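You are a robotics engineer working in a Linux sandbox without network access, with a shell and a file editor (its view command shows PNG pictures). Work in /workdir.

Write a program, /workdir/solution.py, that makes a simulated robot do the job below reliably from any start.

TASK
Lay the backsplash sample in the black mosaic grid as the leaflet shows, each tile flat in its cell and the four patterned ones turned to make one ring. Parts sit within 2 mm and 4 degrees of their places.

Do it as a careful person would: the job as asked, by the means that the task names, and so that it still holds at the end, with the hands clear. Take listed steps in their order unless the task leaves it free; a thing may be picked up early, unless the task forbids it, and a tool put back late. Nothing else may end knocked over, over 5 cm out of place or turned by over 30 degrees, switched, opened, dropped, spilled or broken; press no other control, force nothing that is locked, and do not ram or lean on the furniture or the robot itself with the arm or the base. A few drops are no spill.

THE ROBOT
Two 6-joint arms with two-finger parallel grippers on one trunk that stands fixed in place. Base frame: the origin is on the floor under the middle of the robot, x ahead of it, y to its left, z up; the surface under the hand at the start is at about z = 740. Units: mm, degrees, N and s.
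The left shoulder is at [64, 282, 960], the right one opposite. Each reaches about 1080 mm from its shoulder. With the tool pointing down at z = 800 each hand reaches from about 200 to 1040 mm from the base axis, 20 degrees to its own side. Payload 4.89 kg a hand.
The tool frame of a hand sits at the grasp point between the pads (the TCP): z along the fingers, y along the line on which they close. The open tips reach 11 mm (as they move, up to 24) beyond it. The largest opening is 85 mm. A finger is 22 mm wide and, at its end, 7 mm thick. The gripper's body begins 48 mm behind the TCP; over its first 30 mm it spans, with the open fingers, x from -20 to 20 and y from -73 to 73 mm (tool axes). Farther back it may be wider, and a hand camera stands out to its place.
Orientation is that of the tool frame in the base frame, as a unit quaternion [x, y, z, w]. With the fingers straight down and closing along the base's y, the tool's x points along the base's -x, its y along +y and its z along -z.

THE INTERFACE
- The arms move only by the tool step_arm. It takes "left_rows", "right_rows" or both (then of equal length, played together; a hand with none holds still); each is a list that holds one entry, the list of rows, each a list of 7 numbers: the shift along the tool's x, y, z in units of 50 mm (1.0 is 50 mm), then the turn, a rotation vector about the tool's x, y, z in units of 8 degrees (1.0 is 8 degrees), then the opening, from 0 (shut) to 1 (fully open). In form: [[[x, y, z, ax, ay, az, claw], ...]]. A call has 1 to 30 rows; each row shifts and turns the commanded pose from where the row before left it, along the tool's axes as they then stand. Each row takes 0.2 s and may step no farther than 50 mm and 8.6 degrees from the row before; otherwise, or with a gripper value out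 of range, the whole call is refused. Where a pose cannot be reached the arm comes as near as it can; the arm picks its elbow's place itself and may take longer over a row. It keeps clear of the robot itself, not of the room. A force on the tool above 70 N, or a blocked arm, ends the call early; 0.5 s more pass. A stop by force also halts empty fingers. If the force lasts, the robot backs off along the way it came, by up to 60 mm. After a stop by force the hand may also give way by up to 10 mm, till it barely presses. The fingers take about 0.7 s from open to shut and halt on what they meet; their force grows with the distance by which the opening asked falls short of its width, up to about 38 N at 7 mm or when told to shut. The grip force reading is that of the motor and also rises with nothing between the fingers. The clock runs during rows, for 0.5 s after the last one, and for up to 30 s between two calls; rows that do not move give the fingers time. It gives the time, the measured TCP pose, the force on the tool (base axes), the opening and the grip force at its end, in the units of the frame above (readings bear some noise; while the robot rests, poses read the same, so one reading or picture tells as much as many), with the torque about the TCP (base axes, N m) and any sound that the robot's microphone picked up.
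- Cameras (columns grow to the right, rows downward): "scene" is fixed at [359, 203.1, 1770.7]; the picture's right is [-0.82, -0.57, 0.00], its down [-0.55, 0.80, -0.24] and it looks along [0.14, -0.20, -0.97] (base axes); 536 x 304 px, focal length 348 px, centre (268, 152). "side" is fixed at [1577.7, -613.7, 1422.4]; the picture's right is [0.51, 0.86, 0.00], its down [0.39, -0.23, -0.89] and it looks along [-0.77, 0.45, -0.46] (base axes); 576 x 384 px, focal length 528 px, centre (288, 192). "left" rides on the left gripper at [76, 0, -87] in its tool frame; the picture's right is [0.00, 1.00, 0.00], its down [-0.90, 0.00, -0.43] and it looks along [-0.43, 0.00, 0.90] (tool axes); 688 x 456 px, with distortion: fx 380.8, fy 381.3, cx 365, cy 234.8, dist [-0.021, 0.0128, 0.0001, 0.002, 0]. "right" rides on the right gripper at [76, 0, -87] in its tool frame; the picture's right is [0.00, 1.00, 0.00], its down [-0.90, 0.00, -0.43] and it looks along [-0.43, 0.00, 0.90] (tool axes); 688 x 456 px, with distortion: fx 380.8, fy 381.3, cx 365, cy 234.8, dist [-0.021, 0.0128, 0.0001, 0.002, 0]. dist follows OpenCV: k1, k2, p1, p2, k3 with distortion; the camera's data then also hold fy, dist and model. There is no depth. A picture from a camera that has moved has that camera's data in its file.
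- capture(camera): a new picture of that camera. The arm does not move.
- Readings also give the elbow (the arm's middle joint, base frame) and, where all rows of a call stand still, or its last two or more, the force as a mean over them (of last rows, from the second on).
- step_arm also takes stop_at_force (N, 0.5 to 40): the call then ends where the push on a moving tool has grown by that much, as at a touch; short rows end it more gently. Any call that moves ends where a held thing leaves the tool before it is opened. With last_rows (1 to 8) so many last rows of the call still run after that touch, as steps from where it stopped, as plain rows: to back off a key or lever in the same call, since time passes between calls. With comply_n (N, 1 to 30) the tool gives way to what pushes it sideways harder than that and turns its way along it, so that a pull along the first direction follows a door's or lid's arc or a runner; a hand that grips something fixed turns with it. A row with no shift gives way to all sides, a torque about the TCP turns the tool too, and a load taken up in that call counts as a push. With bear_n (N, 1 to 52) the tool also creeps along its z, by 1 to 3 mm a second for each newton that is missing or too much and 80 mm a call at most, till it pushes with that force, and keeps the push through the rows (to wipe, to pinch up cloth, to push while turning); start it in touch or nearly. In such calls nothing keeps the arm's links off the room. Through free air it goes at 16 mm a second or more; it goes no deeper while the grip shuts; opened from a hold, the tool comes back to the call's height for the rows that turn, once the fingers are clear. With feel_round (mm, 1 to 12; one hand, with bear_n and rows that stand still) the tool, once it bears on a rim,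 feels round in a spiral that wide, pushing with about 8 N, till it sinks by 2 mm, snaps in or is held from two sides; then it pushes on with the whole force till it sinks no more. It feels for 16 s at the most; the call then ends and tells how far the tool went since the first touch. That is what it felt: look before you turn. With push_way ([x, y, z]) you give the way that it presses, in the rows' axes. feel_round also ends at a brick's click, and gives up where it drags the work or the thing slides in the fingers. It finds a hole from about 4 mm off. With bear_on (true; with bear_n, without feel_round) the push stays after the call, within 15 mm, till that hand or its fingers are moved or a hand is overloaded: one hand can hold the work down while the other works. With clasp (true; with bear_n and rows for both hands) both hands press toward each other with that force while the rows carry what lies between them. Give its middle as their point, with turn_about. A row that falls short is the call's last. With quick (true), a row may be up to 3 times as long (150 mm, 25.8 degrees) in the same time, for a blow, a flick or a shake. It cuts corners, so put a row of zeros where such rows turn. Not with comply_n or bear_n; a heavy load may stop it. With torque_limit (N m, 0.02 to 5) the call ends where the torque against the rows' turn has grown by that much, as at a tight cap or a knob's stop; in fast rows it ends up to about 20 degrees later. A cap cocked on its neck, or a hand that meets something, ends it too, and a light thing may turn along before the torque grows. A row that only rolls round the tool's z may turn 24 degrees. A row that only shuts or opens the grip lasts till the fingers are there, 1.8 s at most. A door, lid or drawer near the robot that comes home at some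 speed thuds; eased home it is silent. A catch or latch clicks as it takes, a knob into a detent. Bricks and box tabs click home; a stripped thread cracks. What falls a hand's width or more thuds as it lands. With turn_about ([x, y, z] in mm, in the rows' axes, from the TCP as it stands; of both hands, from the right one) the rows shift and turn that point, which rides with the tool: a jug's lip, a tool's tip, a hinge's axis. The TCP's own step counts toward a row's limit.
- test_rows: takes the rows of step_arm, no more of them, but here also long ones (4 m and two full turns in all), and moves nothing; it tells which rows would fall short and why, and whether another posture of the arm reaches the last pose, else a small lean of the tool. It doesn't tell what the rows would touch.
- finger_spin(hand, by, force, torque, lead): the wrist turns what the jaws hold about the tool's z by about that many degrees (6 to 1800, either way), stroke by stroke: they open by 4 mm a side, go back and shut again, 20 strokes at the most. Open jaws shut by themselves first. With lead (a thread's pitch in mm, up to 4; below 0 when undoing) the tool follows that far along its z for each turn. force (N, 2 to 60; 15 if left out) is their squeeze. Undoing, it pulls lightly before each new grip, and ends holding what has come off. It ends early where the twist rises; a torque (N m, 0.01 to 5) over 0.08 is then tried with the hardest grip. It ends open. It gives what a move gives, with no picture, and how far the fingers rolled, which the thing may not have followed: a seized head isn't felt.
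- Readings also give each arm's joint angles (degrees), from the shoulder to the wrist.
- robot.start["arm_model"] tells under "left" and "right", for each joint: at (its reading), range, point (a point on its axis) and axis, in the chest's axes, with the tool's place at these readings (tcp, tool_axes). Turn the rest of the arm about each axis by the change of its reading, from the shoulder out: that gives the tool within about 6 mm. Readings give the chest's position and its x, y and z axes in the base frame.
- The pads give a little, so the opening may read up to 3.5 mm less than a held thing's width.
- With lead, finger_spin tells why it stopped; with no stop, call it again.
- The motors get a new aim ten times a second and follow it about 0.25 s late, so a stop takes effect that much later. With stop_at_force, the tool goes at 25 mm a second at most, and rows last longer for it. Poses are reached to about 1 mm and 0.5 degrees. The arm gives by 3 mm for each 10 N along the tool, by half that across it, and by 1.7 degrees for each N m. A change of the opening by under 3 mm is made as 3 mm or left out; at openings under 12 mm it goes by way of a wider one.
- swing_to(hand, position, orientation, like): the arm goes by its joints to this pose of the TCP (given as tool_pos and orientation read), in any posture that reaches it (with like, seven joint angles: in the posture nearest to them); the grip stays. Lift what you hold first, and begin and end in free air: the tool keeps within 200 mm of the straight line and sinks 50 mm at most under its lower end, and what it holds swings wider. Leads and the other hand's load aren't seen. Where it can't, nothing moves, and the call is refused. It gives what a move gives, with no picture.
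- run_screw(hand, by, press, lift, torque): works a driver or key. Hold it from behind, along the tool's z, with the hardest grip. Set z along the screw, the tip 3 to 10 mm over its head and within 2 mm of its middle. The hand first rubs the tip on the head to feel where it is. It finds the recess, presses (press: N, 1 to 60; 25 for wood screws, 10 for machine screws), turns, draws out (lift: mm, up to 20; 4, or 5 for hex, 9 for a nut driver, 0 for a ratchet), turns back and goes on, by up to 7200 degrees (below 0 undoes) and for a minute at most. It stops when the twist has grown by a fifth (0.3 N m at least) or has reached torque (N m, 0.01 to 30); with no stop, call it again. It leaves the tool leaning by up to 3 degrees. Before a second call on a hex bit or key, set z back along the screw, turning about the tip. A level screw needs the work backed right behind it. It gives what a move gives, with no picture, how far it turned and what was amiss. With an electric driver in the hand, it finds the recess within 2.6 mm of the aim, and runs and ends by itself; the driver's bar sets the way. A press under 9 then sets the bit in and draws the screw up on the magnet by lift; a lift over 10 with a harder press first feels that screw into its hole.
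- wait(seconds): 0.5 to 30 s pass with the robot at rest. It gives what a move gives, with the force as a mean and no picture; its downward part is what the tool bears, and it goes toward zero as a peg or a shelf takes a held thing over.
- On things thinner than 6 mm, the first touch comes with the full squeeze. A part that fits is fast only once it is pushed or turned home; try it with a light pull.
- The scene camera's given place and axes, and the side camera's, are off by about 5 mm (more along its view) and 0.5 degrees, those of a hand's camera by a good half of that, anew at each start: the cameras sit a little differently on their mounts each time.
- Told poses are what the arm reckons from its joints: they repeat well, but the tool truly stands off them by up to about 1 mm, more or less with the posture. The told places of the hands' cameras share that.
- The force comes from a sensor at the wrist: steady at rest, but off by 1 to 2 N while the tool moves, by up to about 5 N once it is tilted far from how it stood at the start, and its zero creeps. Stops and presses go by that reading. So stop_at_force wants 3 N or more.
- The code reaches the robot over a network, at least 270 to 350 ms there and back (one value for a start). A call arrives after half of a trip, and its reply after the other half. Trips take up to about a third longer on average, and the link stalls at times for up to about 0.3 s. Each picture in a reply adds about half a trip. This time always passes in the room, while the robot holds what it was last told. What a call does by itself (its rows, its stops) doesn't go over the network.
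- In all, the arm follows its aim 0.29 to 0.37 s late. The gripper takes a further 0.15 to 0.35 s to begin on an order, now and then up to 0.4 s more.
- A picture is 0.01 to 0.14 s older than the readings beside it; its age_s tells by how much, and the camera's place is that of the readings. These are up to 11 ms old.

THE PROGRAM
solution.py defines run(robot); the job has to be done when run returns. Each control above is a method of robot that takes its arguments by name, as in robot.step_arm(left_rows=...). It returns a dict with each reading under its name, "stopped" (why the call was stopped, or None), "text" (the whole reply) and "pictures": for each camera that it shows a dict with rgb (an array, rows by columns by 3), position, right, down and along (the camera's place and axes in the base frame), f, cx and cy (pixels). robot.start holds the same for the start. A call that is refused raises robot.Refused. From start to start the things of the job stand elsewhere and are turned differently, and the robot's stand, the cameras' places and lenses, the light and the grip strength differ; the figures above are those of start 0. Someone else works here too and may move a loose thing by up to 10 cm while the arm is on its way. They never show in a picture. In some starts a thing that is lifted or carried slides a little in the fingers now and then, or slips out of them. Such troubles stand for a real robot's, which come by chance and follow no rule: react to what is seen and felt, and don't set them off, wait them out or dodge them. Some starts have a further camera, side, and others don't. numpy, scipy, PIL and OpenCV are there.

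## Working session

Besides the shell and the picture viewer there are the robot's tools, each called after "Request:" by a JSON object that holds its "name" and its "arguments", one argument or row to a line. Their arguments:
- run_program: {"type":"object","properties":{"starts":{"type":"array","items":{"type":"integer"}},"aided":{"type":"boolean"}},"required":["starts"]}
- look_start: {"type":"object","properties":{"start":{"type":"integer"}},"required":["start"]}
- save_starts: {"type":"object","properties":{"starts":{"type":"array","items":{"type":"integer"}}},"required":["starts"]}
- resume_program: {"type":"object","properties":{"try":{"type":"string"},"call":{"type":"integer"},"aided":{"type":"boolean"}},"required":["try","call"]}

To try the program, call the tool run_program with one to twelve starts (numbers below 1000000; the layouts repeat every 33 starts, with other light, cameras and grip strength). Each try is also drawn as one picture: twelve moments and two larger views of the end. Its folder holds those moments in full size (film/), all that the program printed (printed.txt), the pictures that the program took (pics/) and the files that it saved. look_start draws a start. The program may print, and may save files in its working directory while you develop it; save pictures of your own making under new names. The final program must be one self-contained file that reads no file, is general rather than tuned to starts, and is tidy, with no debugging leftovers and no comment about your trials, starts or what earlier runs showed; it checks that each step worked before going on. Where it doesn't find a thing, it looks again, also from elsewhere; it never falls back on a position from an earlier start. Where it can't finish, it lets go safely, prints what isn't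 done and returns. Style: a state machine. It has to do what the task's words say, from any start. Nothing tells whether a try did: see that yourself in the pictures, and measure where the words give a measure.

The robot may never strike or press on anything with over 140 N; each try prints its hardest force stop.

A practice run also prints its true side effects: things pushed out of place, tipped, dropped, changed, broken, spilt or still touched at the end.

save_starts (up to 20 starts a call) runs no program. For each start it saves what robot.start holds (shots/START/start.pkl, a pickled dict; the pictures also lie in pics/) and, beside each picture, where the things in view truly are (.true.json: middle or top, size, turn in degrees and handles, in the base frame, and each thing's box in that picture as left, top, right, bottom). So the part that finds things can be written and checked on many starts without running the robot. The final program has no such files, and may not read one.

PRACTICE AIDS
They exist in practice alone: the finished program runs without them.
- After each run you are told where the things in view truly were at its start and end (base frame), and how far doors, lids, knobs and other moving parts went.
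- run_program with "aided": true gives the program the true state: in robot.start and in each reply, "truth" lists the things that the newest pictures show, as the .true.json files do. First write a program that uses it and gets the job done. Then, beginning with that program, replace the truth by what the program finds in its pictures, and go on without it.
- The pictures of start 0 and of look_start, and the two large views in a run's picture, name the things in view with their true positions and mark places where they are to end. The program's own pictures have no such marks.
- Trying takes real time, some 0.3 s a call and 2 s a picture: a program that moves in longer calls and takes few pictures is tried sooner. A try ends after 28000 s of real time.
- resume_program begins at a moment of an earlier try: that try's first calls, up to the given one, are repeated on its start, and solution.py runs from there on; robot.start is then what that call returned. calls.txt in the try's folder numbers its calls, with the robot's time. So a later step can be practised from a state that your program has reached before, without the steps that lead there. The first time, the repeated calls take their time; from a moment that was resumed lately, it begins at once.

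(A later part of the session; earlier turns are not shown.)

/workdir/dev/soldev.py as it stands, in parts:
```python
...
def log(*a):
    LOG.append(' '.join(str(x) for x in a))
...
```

Request:
{"name": "run_program", "arguments": {
  "starts": [30,2,3,4,6,8,21,28],
  "aided": true
}}

```text
start 30: the program ran to its end; ended at 743 s after 387 calls; force stops 0; side effects: none; picture: runs/015_start30/film.png
truly, at the start (base frame, mm): mosaic grid middle [698.0, -36.0, 750.0], turned -45.0 degrees; patterned tile middle [554.0, 57.0, 745.0], turned -46.0 degrees; long white tile middle [636.0, 139.0, 745.0], turned 45.0 degrees; green tile middle [492.0, 4.0, 745.0], turned -49.0 degrees; blue liner tile middle [441.0, 178.0, 748.0], turned -134.0 degrees; patterned tile middle [877.0, -110.0, 745.0], turned -173.0 degrees; long white tile middle [955.0, -41.0, 745.0], turned 28.0 degrees; green tile middle [778.0, -221.0, 745.0], turned -23.0 degrees; blue liner tile middle [933.0, -315.0, 748.0], turned -17.0 degrees; patterned tile middle [790.0, 192.0, 745.0], turned 96.0 degrees; long white tile middle [594.0, 228.0, 745.0], turned 41.0 degrees; green tile middle [452.0, 81.0, 745.0], turned -46.0 degrees; blue liner tile middle [500.0, 136.0, 748.0], turned 163.0 degrees; patterned tile middle [825.0, -278.0, 745.0], turned -129.0 degrees; long white tile middle [962.0, -173.0, 745.0], turned 40.0 degrees; green tile middle [881.0, -384.0, 745.0], turned -58.0 degrees
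truly, at the end (base frame, mm): mosaic grid middle [698.0, -36.0, 750.0], turned -45.0 degrees; patterned tile middle [735.0, -36.0, 760.0], turned -45.0 degrees; long white tile middle [643.0, 20.0, 760.0], turned 45.0 degrees; green tile middle [588.0, -35.0, 760.0], turned -45.0 degrees; blue liner tile middle [655.0, -153.0, 763.0], turned -45.0 degrees; patterned tile middle [698.0, 1.0, 760.0], turned 45.0 degrees; long white tile middle [643.0, -91.0, 760.0], turned -45.0 degrees; green tile middle [698.0, -146.0, 760.0], turned -45.0 degrees; blue liner tile middle [742.0, 82.0, 763.0], turned -45.0 degrees; patterned tile middle [661.0, -35.0, 760.0], turned 134.0 degrees; long white tile middle [754.0, -91.0, 760.0], turned 45.0 degrees; green tile middle [808.0, -35.0, 760.0], turned -45.0 degrees; blue liner tile middle [580.0, -79.0, 763.0], turned 135.0 degrees; patterned tile middle [698.0, -72.0, 760.0], turned -136.0 degrees; long white tile middle [753.0, 20.0, 760.0], turned -45.0 degrees; green tile middle [698.0, 74.0, 760.0], turned -45.0 degrees
Done: all tiles are laid.
calls 387 pics 74 t 743 cpu 91

start 2: the program ran to its end; ended at 764 s after 406 calls; force stops 0; side effects: none; picture: runs/015_start2/film.png
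truly, at the start (base frame, mm): mosaic grid middle [730.0, -4.0, 750.0], turned -47.0 degrees; patterned tile middle [542.0, 59.0, 745.0], turned -33.0 degrees; long white tile middle [621.0, 136.0, 745.0], turned 44.0 degrees; green tile middle [458.0, 25.0, 745.0], turned -45.0 degrees; blue liner tile middle [496.0, 198.0, 748.0], turned 36.0 degrees; patterned tile middle [849.0, -234.0, 745.0], turned 50.0 degrees; long white tile middle [877.0, -123.0, 745.0], turned -167.0 degrees; green tile middle [742.0, -262.0, 745.0], turned -103.0 degrees; blue liner tile middle [914.0, -280.0, 748.0], turned -137.0 degrees; patterned tile middle [490.0, 109.0, 745.0], turned 42.0 degrees; long white tile middle [581.0, 194.0, 745.0], turned 45.0 degrees; green tile middle [656.0, 261.0, 745.0], turned -35.0 degrees; blue liner tile middle [732.0, 321.0, 748.0], turned 37.0 degrees; patterned tile middle [648.0, -191.0, 745.0], turned -55.0 degrees; long white tile middle [1041.0, -247.0, 745.0], turned 111.0 degrees; green tile middle [809.0, -317.0, 745.0], turned -9.0 degrees
truly, at the end (base frame, mm): mosaic grid middle [730.0, -4.0, 750.0], turned -47.0 degrees; patterned tile middle [766.0, -6.0, 760.0], turned -47.0 degrees; long white tile middle [677.0, 54.0, 760.0], turned 43.0 degrees; green tile middle [725.0, -114.0, 760.0], turned -48.0 degrees; blue liner tile middle [778.0, 112.0, 763.0], turned -48.0 degrees; patterned tile middle [693.0, -3.0, 760.0], turned 133.0 degrees; long white tile middle [672.0, -57.0, 760.0], turned 133.0 degrees; green tile middle [839.0, -9.0, 760.0], turned -137.0 degrees; blue liner tile middle [681.0, -121.0, 763.0], turned -47.0 degrees; patterned tile middle [731.0, 32.0, 760.0], turned 43.0 degrees; long white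 tile middle [783.0, -62.0, 760.0], turned 43.0 degrees; green tile middle [619.0, 1.0, 760.0], turned -47.0 degrees; blue liner tile middle [610.0, -43.0, 763.0], turned -47.0 degrees; patterned tile middle [728.0, -41.0, 760.0], turned -138.0 degrees; long white tile middle [787.0, 48.0, 760.0], turned 133.0 degrees; green tile middle [734.0, 106.0, 760.0], turned -47.0 degrees
lay: the blue liner tile stays 2.6 mm short of its place
Done: all tiles are laid.
calls 406 pics 78 t 764 cpu 88

start 3: the program ran to its end; ended at 818 s after 424 calls; force stops 1, the hardest at 70 N; side effects: none; picture: runs/015_start3/film.png
truly, at the start (base frame, mm): mosaic grid middle [791.0, -27.0, 750.0], turned 94.0 degrees; patterned tile middle [794.0, 156.0, 745.0], turned -81.0 degrees; long white tile middle [894.0, 153.0, 745.0], turned -11.0 degrees; green tile middle [717.0, 152.0, 745.0], turned -89.0 degrees; blue liner tile middle [747.0, 308.0, 748.0], turned -1.0 degrees; patterned tile middle [858.0, -396.0, 745.0], turned 111.0 degrees; long white tile middle [901.0, -208.0, 745.0], turned -1.0 degrees; green tile middle [757.0, -325.0, 745.0], turned -27.0 degrees; blue liner tile middle [866.0, -335.0, 748.0], turned -176.0 degrees; patterned tile middle [786.0, 226.0, 745.0], turned 6.0 degrees; long white tile middle [885.0, 233.0, 745.0], turned 2.0 degrees; green tile middle [708.0, 236.0, 745.0], turned -2.0 degrees; blue liner tile middle [946.0, 303.0, 748.0], turned 4.0 degrees; patterned tile middle [677.0, -281.0, 745.0], turned 14.0 degrees; long white tile middle [989.0, -303.0, 745.0], turned 13.0 degrees; green tile middle [760.0, -399.0, 745.0], turned -93.0 degrees
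truly, at the end (base frame, mm): mosaic grid middle [787.0, -27.0, 750.0], turned 94.0 degrees; patterned tile middle [814.0, -52.0, 760.0], turned -86.0 degrees; long white tile middle [709.0, -32.0, 760.0], turned -86.0 degrees; green tile middle [704.0, 45.0, 760.0], turned -86.0 degrees; blue liner tile middle [671.0, 16.0, 763.0], turned -86.0 degrees; patterned tile middle [762.0, -54.0, 760.0], turned -176.0 degrees; long white tile middle [791.0, -105.0, 760.0], turned 4.0 degrees; green tile middle [714.0, -110.0, 760.0], turned 4.0 degrees; blue liner tile middle [903.0, -73.0, 763.0], turned 94.0 degrees; patterned tile middle [810.0, 0.0, 760.0], turned 4.0 degrees; long white tile middle [781.0, 50.0, 760.0], turned 4.0 degrees; green tile middle [859.0, 56.0, 760.0], turned 4.0 degrees; blue liner tile middle [896.0, 33.0, 763.0], turned -86.0 degrees; patterned tile middle [759.0, -3.0, 760.0], turned 94.0 degrees; long white tile middle [864.0, -22.0, 760.0], turned 94.0 degrees; green tile middle [869.0, -101.0, 760.0], turned -86.0 degrees
choose: no way to lay a long white tile
Done: all tiles are laid.
calls 424 pics 89 t 818 cpu 130

start 4: the program ran to its end; ended at 746 s after 408 calls; force stops 0; side effects: none; picture: runs/015_start4/film.png
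truly, at the start (base frame, mm): mosaic grid middle [825.0, -27.0, 750.0], turned -95.0 degrees; patterned tile middle [721.0, 149.0, 745.0], turned -82.0 degrees; long white tile middle [848.0, 148.0, 745.0], turned 0.0 degrees; green tile middle [625.0, 132.0, 745.0], turned 14.0 degrees; blue liner tile middle [765.0, 300.0, 748.0], turned -27.0 degrees; patterned tile middle [626.0, -49.0, 745.0], turned -83.0 degrees; long white tile middle [822.0, -236.0, 745.0], turned -26.0 degrees; green tile middle [632.0, -175.0, 745.0], turned -174.0 degrees; blue liner tile middle [730.0, -405.0, 748.0], turned 165.0 degrees; patterned tile middle [724.0, 221.0, 745.0], turned 0.0 degrees; long white tile middle [860.0, 221.0, 745.0], turned 180.0 degrees; green tile middle [638.0, 223.0, 745.0], turned -81.0 degrees; blue liner tile middle [960.0, 286.0, 748.0], turned 7.0 degrees; patterned tile middle [717.0, -235.0, 745.0], turned -132.0 degrees; long white tile middle [830.0, -395.0, 745.0], turned 100.0 degrees; green tile middle [704.0, -312.0, 745.0], turned -4.0 degrees
truly, at the end (base frame, mm): mosaic grid middle [822.0, -30.0, 750.0], turned -96.0 degrees; patterned tile middle [844.0, -58.0, 760.0], turned -96.0 degrees; long white tile middle [813.0, -107.0, 760.0], turned -6.0 degrees; green tile middle [736.0, -99.0, 760.0], turned -6.0 degrees; blue liner tile middle [713.0, 34.0, 763.0], turned -96.0 degrees; patterned tile middle [798.0, -1.0, 760.0], turned 84.0 degrees; long white tile middle [899.0, -37.0, 760.0], turned -96.0 degrees; green tile middle [752.0, 56.0, 760.0], turned 174.0 degrees; blue liner tile middle [929.0, -92.0, 763.0], turned 84.0 degrees; patterned tile middle [850.0, -6.0, 760.0], turned -6.0 degrees; long white tile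 middle [829.0, 48.0, 760.0], turned 174.0 degrees; green tile middle [907.0, 41.0, 760.0], turned -96.0 degrees; blue liner tile middle [940.0, 11.0, 763.0], turned -96.0 degrees; patterned tile middle [793.0, -53.0, 760.0], turned 174.0 degrees; long white tile middle [744.0, -22.0, 760.0], turned 84.0 degrees; green tile middle [891.0, -115.0, 760.0], turned -6.0 degrees
Done: all tiles are laid.
calls 408 pics 77 t 746 cpu 86

start 6: the program ran to its end; ended at 853 s after 463 calls; force stops 0; side effects: none; picture: runs/015_start6/film.png
truly, at the start (base frame, mm): mosaic grid middle [861.0, -41.0, 750.0], turned -89.0 degrees; patterned tile middle [790.0, 128.0, 745.0], turned -87.0 degrees; long white tile middle [886.0, 141.0, 745.0], turned -8.0 degrees; green tile middle [721.0, 143.0, 745.0], turned -90.0 degrees; blue liner tile middle [719.0, 287.0, 748.0], turned 12.0 degrees; patterned tile middle [778.0, -207.0, 745.0], turned -78.0 degrees; long white tile middle [961.0, -202.0, 745.0], turned -1.0 degrees; green tile middle [893.0, -446.0, 745.0], turned 61.0 degrees; blue liner tile middle [737.0, -366.0, 748.0], turned -33.0 degrees; patterned tile middle [822.0, 241.0, 745.0], turned 18.0 degrees; long white tile middle [922.0, 242.0, 745.0], turned -1.0 degrees; green tile middle [742.0, 218.0, 745.0], turned -114.0 degrees; blue liner tile middle [899.0, 301.0, 748.0], turned 2.0 degrees; patterned tile middle [849.0, -223.0, 745.0], turned 89.0 degrees; long white tile middle [973.0, -277.0, 745.0], turned -10.0 degrees; green tile middle [728.0, -290.0, 745.0], turned 5.0 degrees
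truly, at the end (base frame, mm): mosaic grid middle [756.0, -45.0, 749.0], turned -90.0 degrees; patterned tile middle [782.0, -71.0, 760.0], turned -90.0 degrees; long white tile middle [678.0, -44.0, 759.0], turned -90.0 degrees; green tile middle [834.0, 33.0, 760.0], turned -90.0 degrees; blue liner tile middle [641.0, 7.0, 762.0], turned 90.0 degrees; patterned tile middle [730.0, -71.0, 760.0], turned -179.0 degrees; long white tile middle [755.0, -122.0, 760.0], turned 0.0 degrees; green tile middle [833.0, -122.0, 760.0], turned 90.0 degrees; blue liner tile middle [643.0, -101.0, 764.0], turned -90.0 degrees; patterned tile middle [781.0, -19.0, 760.0], turned 0.0 degrees; long white tile middle [756.0, 33.0, 760.0], turned 0.0 degrees; green tile middle [678.0, 33.0, 759.0], turned -90.0 degrees; blue liner tile middle [869.0, 8.0, 764.0], turned 90.0 degrees; patterned tile middle [729.0, -18.0, 760.0], turned 90.0 degrees; long white tile middle [834.0, -44.0, 760.0], turned -90.0 degrees; green tile middle [677.0, -122.0, 759.0], turned 0.0 degrees
choose: no way to lay a green tile
Done: all tiles are laid.
calls 463 pics 104 t 852 cpu 154

start 8: the program ran to its end; ended at 799 s after 400 calls; force stops 0; side effects: none; picture: runs/015_start8/film.png
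truly, at the start (base frame, mm): mosaic grid middle [567.0, 59.0, 750.0], turned 2.0 degrees; patterned tile middle [400.0, -17.0, 745.0], turned -5.0 degrees; long white tile middle [400.0, 104.0, 745.0], turned 92.0 degrees; green tile middle [379.0, -105.0, 745.0], turned 13.0 degrees; blue liner tile middle [245.0, -41.0, 748.0], turned 97.0 degrees; patterned tile middle [749.0, -78.0, 745.0], turned -171.0 degrees; long white tile middle [984.0, 144.0, 745.0], turned 136.0 degrees; green tile middle [920.0, -31.0, 745.0], turned 85.0 degrees; blue liner tile middle [937.0, -104.0, 748.0], turned -164.0 degrees; patterned tile middle [308.0, 29.0, 745.0], turned -84.0 degrees; long white tile middle [307.0, 148.0, 745.0], turned 89.0 degrees; green tile middle [307.0, -87.0, 745.0], turned 2.0 degrees; blue liner tile middle [238.0, 87.0, 748.0], turned 85.0 degrees; patterned tile middle [751.0, 11.0, 745.0], turned 47.0 degrees; long white tile middle [844.0, 167.0, 745.0], turned 86.0 degrees; green tile middle [836.0, -109.0, 745.0], turned 172.0 degrees
truly, at the end (base frame, mm): mosaic grid middle [567.0, 59.0, 750.0], turned 2.0 degrees; patterned tile middle [593.0, 87.0, 760.0], turned 2.0 degrees; long white tile middle [645.0, 62.0, 760.0], turned 92.0 degrees; green tile middle [642.0, 140.0, 760.0], turned 2.0 degrees; blue liner tile middle [615.0, 174.0, 763.0], turned -178.0 degrees; patterned tile middle [542.0, 33.0, 760.0], turned -177.0 degrees; long white tile middle [565.0, 137.0, 760.0], turned -178.0 degrees; green tile middle [487.0, 134.0, 760.0], turned 92.0 degrees; blue liner tile middle [623.0, -53.0, 763.0], turned -178.0 degrees; patterned tile middle [594.0, 34.0, 760.0], turned -88.0 degrees; long white tile middle [489.0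, 57.0, 760.0], turned 92.0 degrees; green tile middle [648.0, -16.0, 760.0], turned 2.0 degrees; blue liner tile middle [518.0, -57.0, 763.0], turned 2.0 degrees; patterned tile middle [541.0, 84.0, 760.0], turned 92.0 degrees; long white tile middle [569.0, -19.0, 760.0], turned 2.0 degrees; green tile middle [492.0, -22.0, 760.0], turned -178.0 degrees
Done: all tiles are laid.
calls 400 pics 77 t 799 cpu 98

start 21: the program ran to its end; ended at 1039 s after 535 calls; force stops 0; side effects: none; picture: runs/015_start21/film.png
truly, at the start (base frame, mm): mosaic grid middle [628.0, 10.0, 750.0], turned 0.0 degrees; patterned tile middle [344.0, 208.0, 745.0], turned -148.0 degrees; long white tile middle [461.0, -33.0, 745.0], turned -91.0 degrees; green tile middle [467.0, -132.0, 745.0], turned 88.0 degrees; blue liner tile middle [356.0, -188.0, 748.0], turned 3.0 degrees; patterned tile middle [714.0, -177.0, 745.0], turned -81.0 degrees; long white tile middle [808.0, 32.0, 745.0], turned 79.0 degrees; green tile middle [827.0, -129.0, 745.0], turned -59.0 degrees; blue liner tile middle [999.0, -126.0, 748.0], turned 76.0 degrees; patterned tile middle [430.0, 150.0, 745.0], turned -168.0 degrees; long white tile middle [369.0, 41.0, 745.0], turned 93.0 degrees; green tile middle [353.0, -77.0, 745.0], turned -11.0 degrees; blue liner tile middle [290.0, -13.0, 748.0], turned 94.0 degrees; patterned tile middle [1038.0, 87.0, 745.0], turned -36.0 degrees; long white tile middle [905.0, 124.0, 745.0], turned 89.0 degrees; green tile middle [923.0, -112.0, 745.0], turned -173.0 degrees
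truly, at the end (base frame, mm): mosaic grid middle [628.0, 10.0, 750.0], turned 0.0 degrees; patterned tile middle [602.0, 36.0, 760.0], turned 90.0 degrees; long white tile middle [706.0, 10.0, 760.0], turned -90.0 degrees; green tile middle [706.0, 88.0, 760.0], turned 90.0 degrees; blue liner tile middle [577.0, 123.0, 763.0], turned 0.0 degrees; patterned tile middle [654.0, -16.0, 760.0], turned -90.0 degrees; long white tile middle [628.0, 87.0, 760.0], turned 0.0 degrees; green tile middle [550.0, 88.0, 760.0], turned -91.0 degrees; blue liner tile middle [681.0, -105.0, 763.0], turned 180.0 degrees; patterned tile middle [602.0, -16.0, 760.0], turned -180.0 degrees; long white tile middle [550.0, 10.0, 760.0], turned 90.0 degrees; green tile middle [706.0, -68.0, 760.0], turned 0.0 degrees; blue liner tile middle [681.0, 124.0, 763.0], turned -180.0 degrees; patterned tile middle [654.0, 36.0, 760.0], turned 0.0 degrees; long white tile middle [628.0, -68.0, 760.0], turned 0.0 degrees; green tile middle [550.0, -68.0, 760.0], turned -179.0 degrees
lay: the blue liner tile stays 6.3 mm short of its place
lay: the blue liner tile stays 2.8 mm short of its place
Done: all tiles are laid.
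calls 535 pics 94 t 1038 cpu 115

start 28: the program ran to its end; ended at 971 s after 478 calls; force stops 0; side effects: none; picture: runs/015_start28/film.png
truly, at the start (base frame, mm): mosaic grid middle [628.0, 10.0, 750.0], turned 0.0 degrees; patterned tile middle [458.0, -13.0, 745.0], turned 21.0 degrees; long white tile middle [448.0, 127.0, 745.0], turned -100.0 degrees; green tile middle [453.0, -107.0, 745.0], turned 6.0 degrees; blue liner tile middle [289.0, -124.0, 748.0], turned -85.0 degrees; patterned tile middle [1032.0, 72.0, 745.0], turned -161.0 degrees; long white tile middle [791.0, 129.0, 745.0], turned 84.0 degrees; green tile middle [820.0, -138.0, 745.0], turned -105.0 degrees; blue liner tile middle [1002.0, -141.0, 748.0], turned -93.0 degrees; patterned tile middle [368.0, -68.0, 745.0], turned 6.0 degrees; long white tile middle [373.0, 48.0, 745.0], turned 90.0 degrees; green tile middle [369.0, -156.0, 745.0], turned -35.0 degrees; blue liner tile middle [316.0, 109.0, 748.0], turned -93.0 degrees; patterned tile middle [915.0, -6.0, 745.0], turned 54.0 degrees; long white tile middle [908.0, 108.0, 745.0], turned 79.0 degrees; green tile middle [922.0, -119.0, 745.0], turned -83.0 degrees
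truly, at the end (base frame, mm): mosaic grid middle [628.0, 10.0, 750.0], turned 0.0 degrees; patterned tile middle [601.0, 35.0, 760.0], turned 90.0 degrees; long white tile middle [628.0, -68.0, 760.0], turned -180.0 degrees; green tile middle [706.0, -68.0, 760.0], turned 0.0 degrees; blue liner tile middle [576.0, -104.0, 763.0], turned 0.0 degrees; patterned tile middle [602.0, -16.0, 760.0], turned 180.0 degrees; long white tile middle [706.0, 10.0, 760.0], turned 90.0 degrees; green tile middle [550.0, -68.0, 760.0], turned -90.0 degrees; blue liner tile middle [577.0, 124.0, 763.0], turned 180.0 degrees; patterned tile middle [654.0, 36.0, 760.0], turned 0.0 degrees; long white tile middle [550.0, 10.0, 760.0], turned 90.0 degrees; green tile middle [707.0, 87.0, 760.0], turned 0.0 degrees; blue liner tile middle [680.0, -103.0, 763.0], turned -180.0 degrees; patterned tile middle [654.0, -16.0, 760.0], turned -90.0 degrees; long white tile middle [628.0, 88.0, 760.0], turned 0.0 degrees; green tile middle [550.0, 88.0, 760.0], turned -90.0 degrees
Done: all tiles are laid.
calls 478 pics 86 t 971 cpu 111
```

```bash
cd /workdir/dev; cd ../runs/015_start6; ls; grep -v " pic " log.txt | sed 's/np.float64//g' | cut -c1-190 | head -90
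```

```text
calls.pkl
calls.txt
film
film.png
log.txt
pics
printed.txt
solution.py
#0 t=0 cpu=0 SURVEY 
#20 t=47 cpu=34 CALIBRATE 
   grid None
   grid [864.0, -44.3, 753.3, -0.1, 0.5, 90.9] n 925 share 0.98 err [3.0, -3.3, 3.3] -0.1 tilt 0
   grid [857.7, -45.2, 752.1, 0.4, -0.0, 90.9] n 723 share 0.92 err [-3.3, -4.2, 2.1] -0.1 tilt 0
   grid [863.6, -37.2, 752.2, -0.5, -0.2, 91.1] n 958 share 0.97 err [2.6, 3.8, 2.2] 0.1 tilt 0
   grid [856.6, -38.5, 751.1, 0.0, -0.6, 91.1] n 773 share 0.83 err [-4.4, 2.5, 1.1] 0.1 tilt 0
   mount [1.82, 1.68, 3.63, -0.39, -0.1, -0.22] grid [860.9, -41.5, 750.0, -0.0, -0.0, 91.1] miss 0.19 err [-0.1, -0.5, 0.0] 0.1 tilt 0
#32 t=76 cpu=36 CALIBRATE 
   grid [861.2, -40.1, 749.9, 0.1, -0.3, 90.8] n 988 share 0.97 err [0.2, 0.9, -0.1] -0.2 tilt 0
   grid [861.5, -41.7, 750.1, 0.2, 0.1, 90.7] n 723 share 0.85 err [0.5, -0.7, 0.1] -0.3 tilt 0
   grid [863.4, -40.1, 750.6, -0.2, -0.2, 90.8] n 1011 share 0.97 err [2.4, 0.9, 0.6] -0.2 tilt 0
   grid [863.1, -42.1, 750.4, -0.2, 0.1, 90.7] n 831 share 0.92 err [2.1, -1.1, 0.4] -0.3 tilt 0
   mount [0.05, 0.17, 0.3, 0.04, 0.31, -0.05] grid [862.4, -41.1, 750.0, -0.0, -0.0, 90.9] miss 0.21 err [1.4, -0.1, 0.0] -0.1 tilt 0
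#46 t=103 cpu=37 CALIBRATE 
#46 t=103 cpu=37 TAKE_STOCK 
   notice 8 known [2, 1, 3, 2] errs [('b', (5.2)), ('g', (2.6)), ('l', (3.4)), ('p', (2.7)), ('g', (2.6)), ('p', (2.9)), ('b', (2.6)), ('g', (4.8))]
   notice 6 known [4, 1, 4, 2] errs []
   notice 16 known [4, 4, 4, 4] errs [('b', (1.6)), ('l', (1.9)), ('l', (2.1)), ('g', (1.6)), ('l', (2.9)), ('p', (1.6)), ('b', (1.8)), ('l', (2.8)), ('p', (1.7)), ('p', (1.7)), ('b', (220.5
   notice 15 known [4, 4, 4, 4] errs [('b', (221.7)), ('l', (2.6)), ('b', (2.7)), ('l', (2.8)), ('b', (1.6)), ('p', (2.0)), ('g', (2.7)), ('g', (2.4)), ('p', (2.2)), ('p', (1.5))]
   notice 2 known [4, 4, 4, 4] errs []
   notice 0 known [4, 4, 4, 4] errs []
   notice 6 known [4, 4, 4, 4] errs [('b', (220.8))]
   notice 3 known [4, 4, 4, 4] errs [('l', (1.7))]
   notice 2 known [4, 4, 4, 4] errs []
   notice 1 known [4, 4, 4, 4] errs []
   notice 3 known [4, 4, 4, 4] errs [('g', (2.0)), ('p', (1.6)), ('g', (6.5))]
   notice 1 known [4, 4, 4, 4] errs [('p', (1.9))]
#46 t=103 cpu=62 PULL_GRID None left [774.4, -42.5, 778.7, 0.0, 0.0, 0.9] shift [-120.0, -2.0] margin 6.0
   grid [861.0, -41.3, 749.9, -0.1, -0.1, 91.1] n 815 share 0.96 err [-0.0, -0.3, -0.1] 0.1 tilt 0
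   settled #55 off [-0.2, -0.5, 0.4, -0.2, -0.2, 0.3]
   #56 stop: stopped in row 6 (left hand): the force on the tool changed by as much as was asked; the commanded pose now lies on the row's line, as far along as the tool got [] [774.4, -43.7
   feel 7.8 at [774.4, -43.7, 779.5, -0.2, -0.1, 1.3] F [-0.6, 0.2, 0.6]
   grid [740.5, -43.0, 749.1, -0.4, -0.1, 90.9] n 753 share 0.94 err [-0.5, 0.0, 0.1] -0.1 tilt 0
#63 t=160 cpu=63 PICK patterned [823.2, 241.9, 745.0, 0.0, 0.0, 18.5] ('left', 2, 0) open 60.0 cost 0 -> cell 3 margin 6.0
   notice 2 known [4, 4, 4, 4] errs []
   regrasp [821.2, 240.7, 764.2, 0.0, 0.0, -162.3] open 60.0 cost 0 err [-0.8, -0.3, 0.0] -0.3 tilt 0
   settled #68 off [0.0, -0.3, -0.7, -0.1, -0.2, 0.1]
   feel 0.4 at [821.4, 240.0, 764.6, -0.1, -0.2, -162.2] F [0.1, 0.2, 0.7]
#71 t=178 cpu=63 CARRY 
   held True [-1.1, -0.4, -20.2, -0.0, 0.1, 0.1] err [-1.0, -0.1, -1.2] -0.1 tilt 0
   grid [740.7, -43.0, 749.3, -0.3, 0.0, 90.9] n 427 share 0.96 err [-0.3, -0.0, 0.3] -0.1 tilt 0
#74 t=181 cpu=64 LAY 
   settled #75 off [-0.2, 0.6, 0.0, -0.0, 0.0, 0.0]
   feel -0.1 at [765.2, -16.6, 781.1, -0.1, -0.0, -179.2] F [-0.8, -0.5, 0.5]
#79 t=190 cpu=64 CHECK 
   grid [740.6, -42.9, 749.2, -0.4, 0.0, 90.9] n 680 share 0.93 err [-0.4, 0.1, 0.2] -0.1 tilt 0
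   laid 3 shift [-0.3, -0.2, -0.2, 0.8, -2.2, -0.2] n 67 share 0.99 true off [-0.2, -0.5, 0.0] 0 tilt 0
#80 t=190 cpu=64 PICK patterned [791.8, 128.6, 745.0, 0.0, 0.0, -87.4] ('left', 0, 0) open 60.0 cost 0 -> cell 2 margin 6.0
   notice 2 known [3, 4, 4, 4] errs []
   regrasp [789.7, 128.7, 764.2, 0.0, 0.0, -87.1] open 60.0 cost 0 err [-0.3, 0.7, 0.0] -0.1 tilt 0
   settled #86 off [-0.0, 0.5, 1.0, 0.0, -0.2, -0.2]
   feel -0.7 at [789.9, 129.3, 763.5, 0.0, -0.2, -87.2] F [-0.8, -0.6, 0.4]
#89 t=206 cpu=65 CARRY 
   held True [-0.1, -0.4, -19.0, 0.1, 0.1, 0.1] err [-1.0, 0.0, -0.9] -0.1 tilt 0
   grid [740.3, -43.0, 749.3, -0.4, -0.1, 90.9] n 449 share 0.90 err [-0.7, -0.0, 0.3] -0.1 tilt 0
#92 t=209 cpu=65 LAY 
   settled #93 off [0.5, -0.1, -0.6, -0.2, 0.0, 0.0]
   feel 0.2 at [767.6, -68.6, 781.4, -0.2, -0.1, -89.2] F [-0.4, 0.7, -0.3]
#97 t=218 cpu=65 CHECK 
   grid [740.4, -43.1, 749.2, -0.4, -0.1, 90.9] n 614 share 0.93 err [-0.6, -0.1, 0.2] -0.1 tilt 0
   laid 2 shift [-0.1, 0.3, 0.0, 0.1, 0.7, 0.3] n 68 share 1.00 true off [1.2, -0.3, 0.0] 0 tilt 0
#98 t=218 cpu=65 PICK patterned [850.3, -221.5, 745.0, 0.0, 0.0, 89.0] ('right', 3, 0) open 60.0 cost 0 -> cell 0 margin 6.0
   notice 1 known [2, 4, 4, 4] errs []
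   regrasp [850.0, -222.3, 764.2, 0.0, 0.0, -0.6] open 60.0 cost 0 err [1.0, 0.7, 0.0] 0.4 tilt 0
   settled #105 off [-0.5, -0.3, 0.5, 0.1, -0.1, 0.2]
   feel -0.8 at [849.7, -222.4, 763.4, 0.1, -0.0, -0.5] F [0.0, -0.2, 0.3]
#108 t=239 cpu=66 CARRY 
   held True [0.0, 0.2, -19.2, -0.0, 0.0, 0.1] err [0.7, -0.2, -1.1] 0.5 tilt 0
   grid [741.5, -42.9, 749.0, -0.4, -0.0, 90.7] n 376 share 0.82 err [0.5, 0.1, -0.0] -0.3 tilt 0
#111 t=242 cpu=66 LAY 
   settled #112 off [-0.2, -0.2, 0.0, 0.3, -0.3, 0.3]
   feel -0.0 at [715.1, -17.5, 781.2, 0.3, -0.2, 0.9] F [-0.4, -0.1, -0.2]
#116 t=251 cpu=66 CHECK 
   grid [741.6, -43.0, 749.1, -0.4, -0.1, 90.7] n 547 share 0.80 err [0.6, -0.0, 0.1] -0.3 tilt 0
   laid 0 shift [0.3, 0.6, -0.2, 1.6, 0.1, 0.0] n 68 share 1.00 true off [-1.3, 0.3, 0.0] 0 tilt 0
#117 t=251 cpu=66 PICK patterned [778.8, -206.5, 745.0, 0.0, 0.0, -77.9] ('right', 2, 0) open 60.0 cost 0 -> cell 1 margin 6.0
   notice 1 known [1, 4, 4, 4] errs []
   regrasp [778.7, -207.4, 764.2, 0.0, 0.0, 102.1] open 60.0 cost 0 err [0.7, -0.4, 0.0] 0.1 tilt 0
   settled #122 off [-0.1, 0.1, -0.4, -0.1, -0.1, 0.0]
   feel 0.1 at [778.6, -207.2, 764.3, -0.1, -0.1, 102.1] F [-0.2, -0.1, 0.8]
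#125 t=266 cpu=67 CARRY 
   held True [0.7, 0.1, -20.1, -0.0, 0.2, -0.1] err [0.7, 0.2, -0.7] 0.3 tilt 0
   grid [741.7, -42.6, 749.2, -0.4, -0.0, 90.7] n 362 share 0.94 err [0.7, 0.4, 0.2] -0.3 tilt 0
#128 t=270 cpu=67 LAY 
   settled #129 off [-0.3, -0.3, 0.1, 0.1, -0.4, 0.2]
   feel -0.8 at [714.9, -69.5, 786.4, 0.2, -0.3, 0.9] F [-0.2, -0.5, -0.1]
#133 t=279 cpu=67 CHECK 
   grid [741.8, -42.7, 749.2, -0.4, 0.0, 90.7] n 580 share 0.91 err [0.8, 0.3, 0.2] -0.3 tilt 0
   laid 1 shift [0.3, 0.1, 0.1, -0.4, -1.2, 0.8] n 64 share 0.94 true off [-1.1, 0.0, 0.0] 1 tilt 0
```

```bash
cd /workdir/runs; cat > ../dev/lg.sh <<'E'
#!/bin/bash
# lg.sh start from to : log lines between call numbers, compacted
d=$(ls -d /workdir/runs/*_start$1 | tail -1); [ -d "$1" ] && d=$1
awk -v a=${2:-0} -v b=${3:-99999} '/^#[0-9]/{n=substr($1,2)+0} n>=a&&n<=b' $d/log.txt | grep -v " pic " | sed 's/np.float64//g; s/the force on the tool changed by as much as was asked; the commanded pose now lies on the row.s line, as far along as the tool got/TOUCH/; s/, 0.0, 0.0,/,/g; s/, / /g; s/ margin 6.0//; s/ tilt 0$//; s/ cpu=[0-9]*//' | cut -c1-${4:-170}
E
chmod +x ../dev/lg.sh; ../dev/lg.sh 6 | grep -n -E "^#" | awk '{printf "%s %s | ", $1,$3}' | sed 's/[0-9]*:#//g'; echo; ../dev/lg.sh 6 445 999
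```

```text
0 SURVEY | 20 CALIBRATE | 32 CALIBRATE | 46 CALIBRATE | 46 TAKE_STOCK | 46 PULL_GRID | 63 PICK | 71 CARRY | 74 LAY | 79 CHECK | 80 PICK | 89 CARRY | 92 LAY | 97 CHECK | 98 PICK | 108 CARRY | 111 LAY | 116 CHECK | 117 PICK | 125 CARRY | 128 LAY | 133 CHECK | 134 PICK | 142 CARRY | 145 LAY | 150 CHECK | 151 PICK | 159 CARRY | 162 LAY | 167 CHECK | 168 PICK | 178 CARRY | 181 LAY | 188 CHECK | 189 PICK | 197 CARRY | 200 LAY | 206 CHECK | 207 PICK | 215 CARRY | 218 LAY | 224 CHECK | 225 PICK | 234 CARRY | 237 LAY | 242 CHECK | 243 PICK | 253 CARRY | 256 LAY | 262 CHECK | 263 DRAG_TILE | 266 SEARCH | 269 SEARCH | 272 SEARCH | 275 SEARCH | 278 SEARCH | 281 SEARCH | 284 SEARCH | 287 SEARCH | 290 SEARCH | 293 SEARCH | 296 SURVEY | 318 CALIBRATE | 318 TAKE_STOCK | 318 DRAG_TILE | 321 SEARCH | 324 SEARCH | 327 SEARCH | 330 DRAG_TILE | 341 SEARCH | 344 PICK | 353 CARRY | 356 LAY | 361 CHECK | 362 PICK | 371 CARRY | 374 LAY | 379 CHECK | 380 PICK | 388 CARRY | 391 LAY | 396 CHECK | 397 PICK | 407 CARRY | 410 LAY | 416 CHECK | 417 PICK | 425 CARRY | 428 LAY | 433 CHECK | 434 RETURN_GRID | 446 RETURN_GRID | 458 INSPECT | 461 FINISH | 
#446 t=829 RETURN_GRID 
   grid [755.6 -44.6 749.0 -0.3 -0.0 90.1] n 174 share 0.88 err [-0.4 0.4 -0.0] 0.1
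   settled #452 off [0.0 -0.4 -0.2 -0.1 0.3 0.1]
   feel 0.3 at [598.9 -45.4 755.5 -0.1 0.3 0.2] F [-0.5 -0.6 0.4]
   #454 stop: stopped in row 6 (left hand): TOUCH [] [606.9 -45.2 754.9] F [-4.2 1.7 1.6] w 85.3
   grid [756.1 -44.5 749.0 -0.2 0.0 90.0] n 159 share 0.74 err [0.1 0.5 0.0] 0.0
#458 t=845 INSPECT 
   grid [756.3 -44.8 748.9 -0.1 -0.0 90.1] n 160 share 0.89 err [0.3 0.2 -0.1] 0.1
#461 t=847 FINISH 
```

```bash
cd /workdir/dev; wc -l parts/*; ls /workdir; ls /workdir/runs 2>/dev/null | head
```

```text
  170 parts/10_base.py
  197 parts/20_view.py
  157 parts/30_find.py
  129 parts/40_room.py
  201 parts/45_world.py
  219 parts/50_arm.py
  409 parts/60_plan.py
  436 parts/70_job.py
 1918 total
dev
pics
runs
shots
solution.py
start0
002_start1
004_start1
005_start1
006_start30
007_start10
007_start4
008_start0
008_start12
009_start33
009_start35
```

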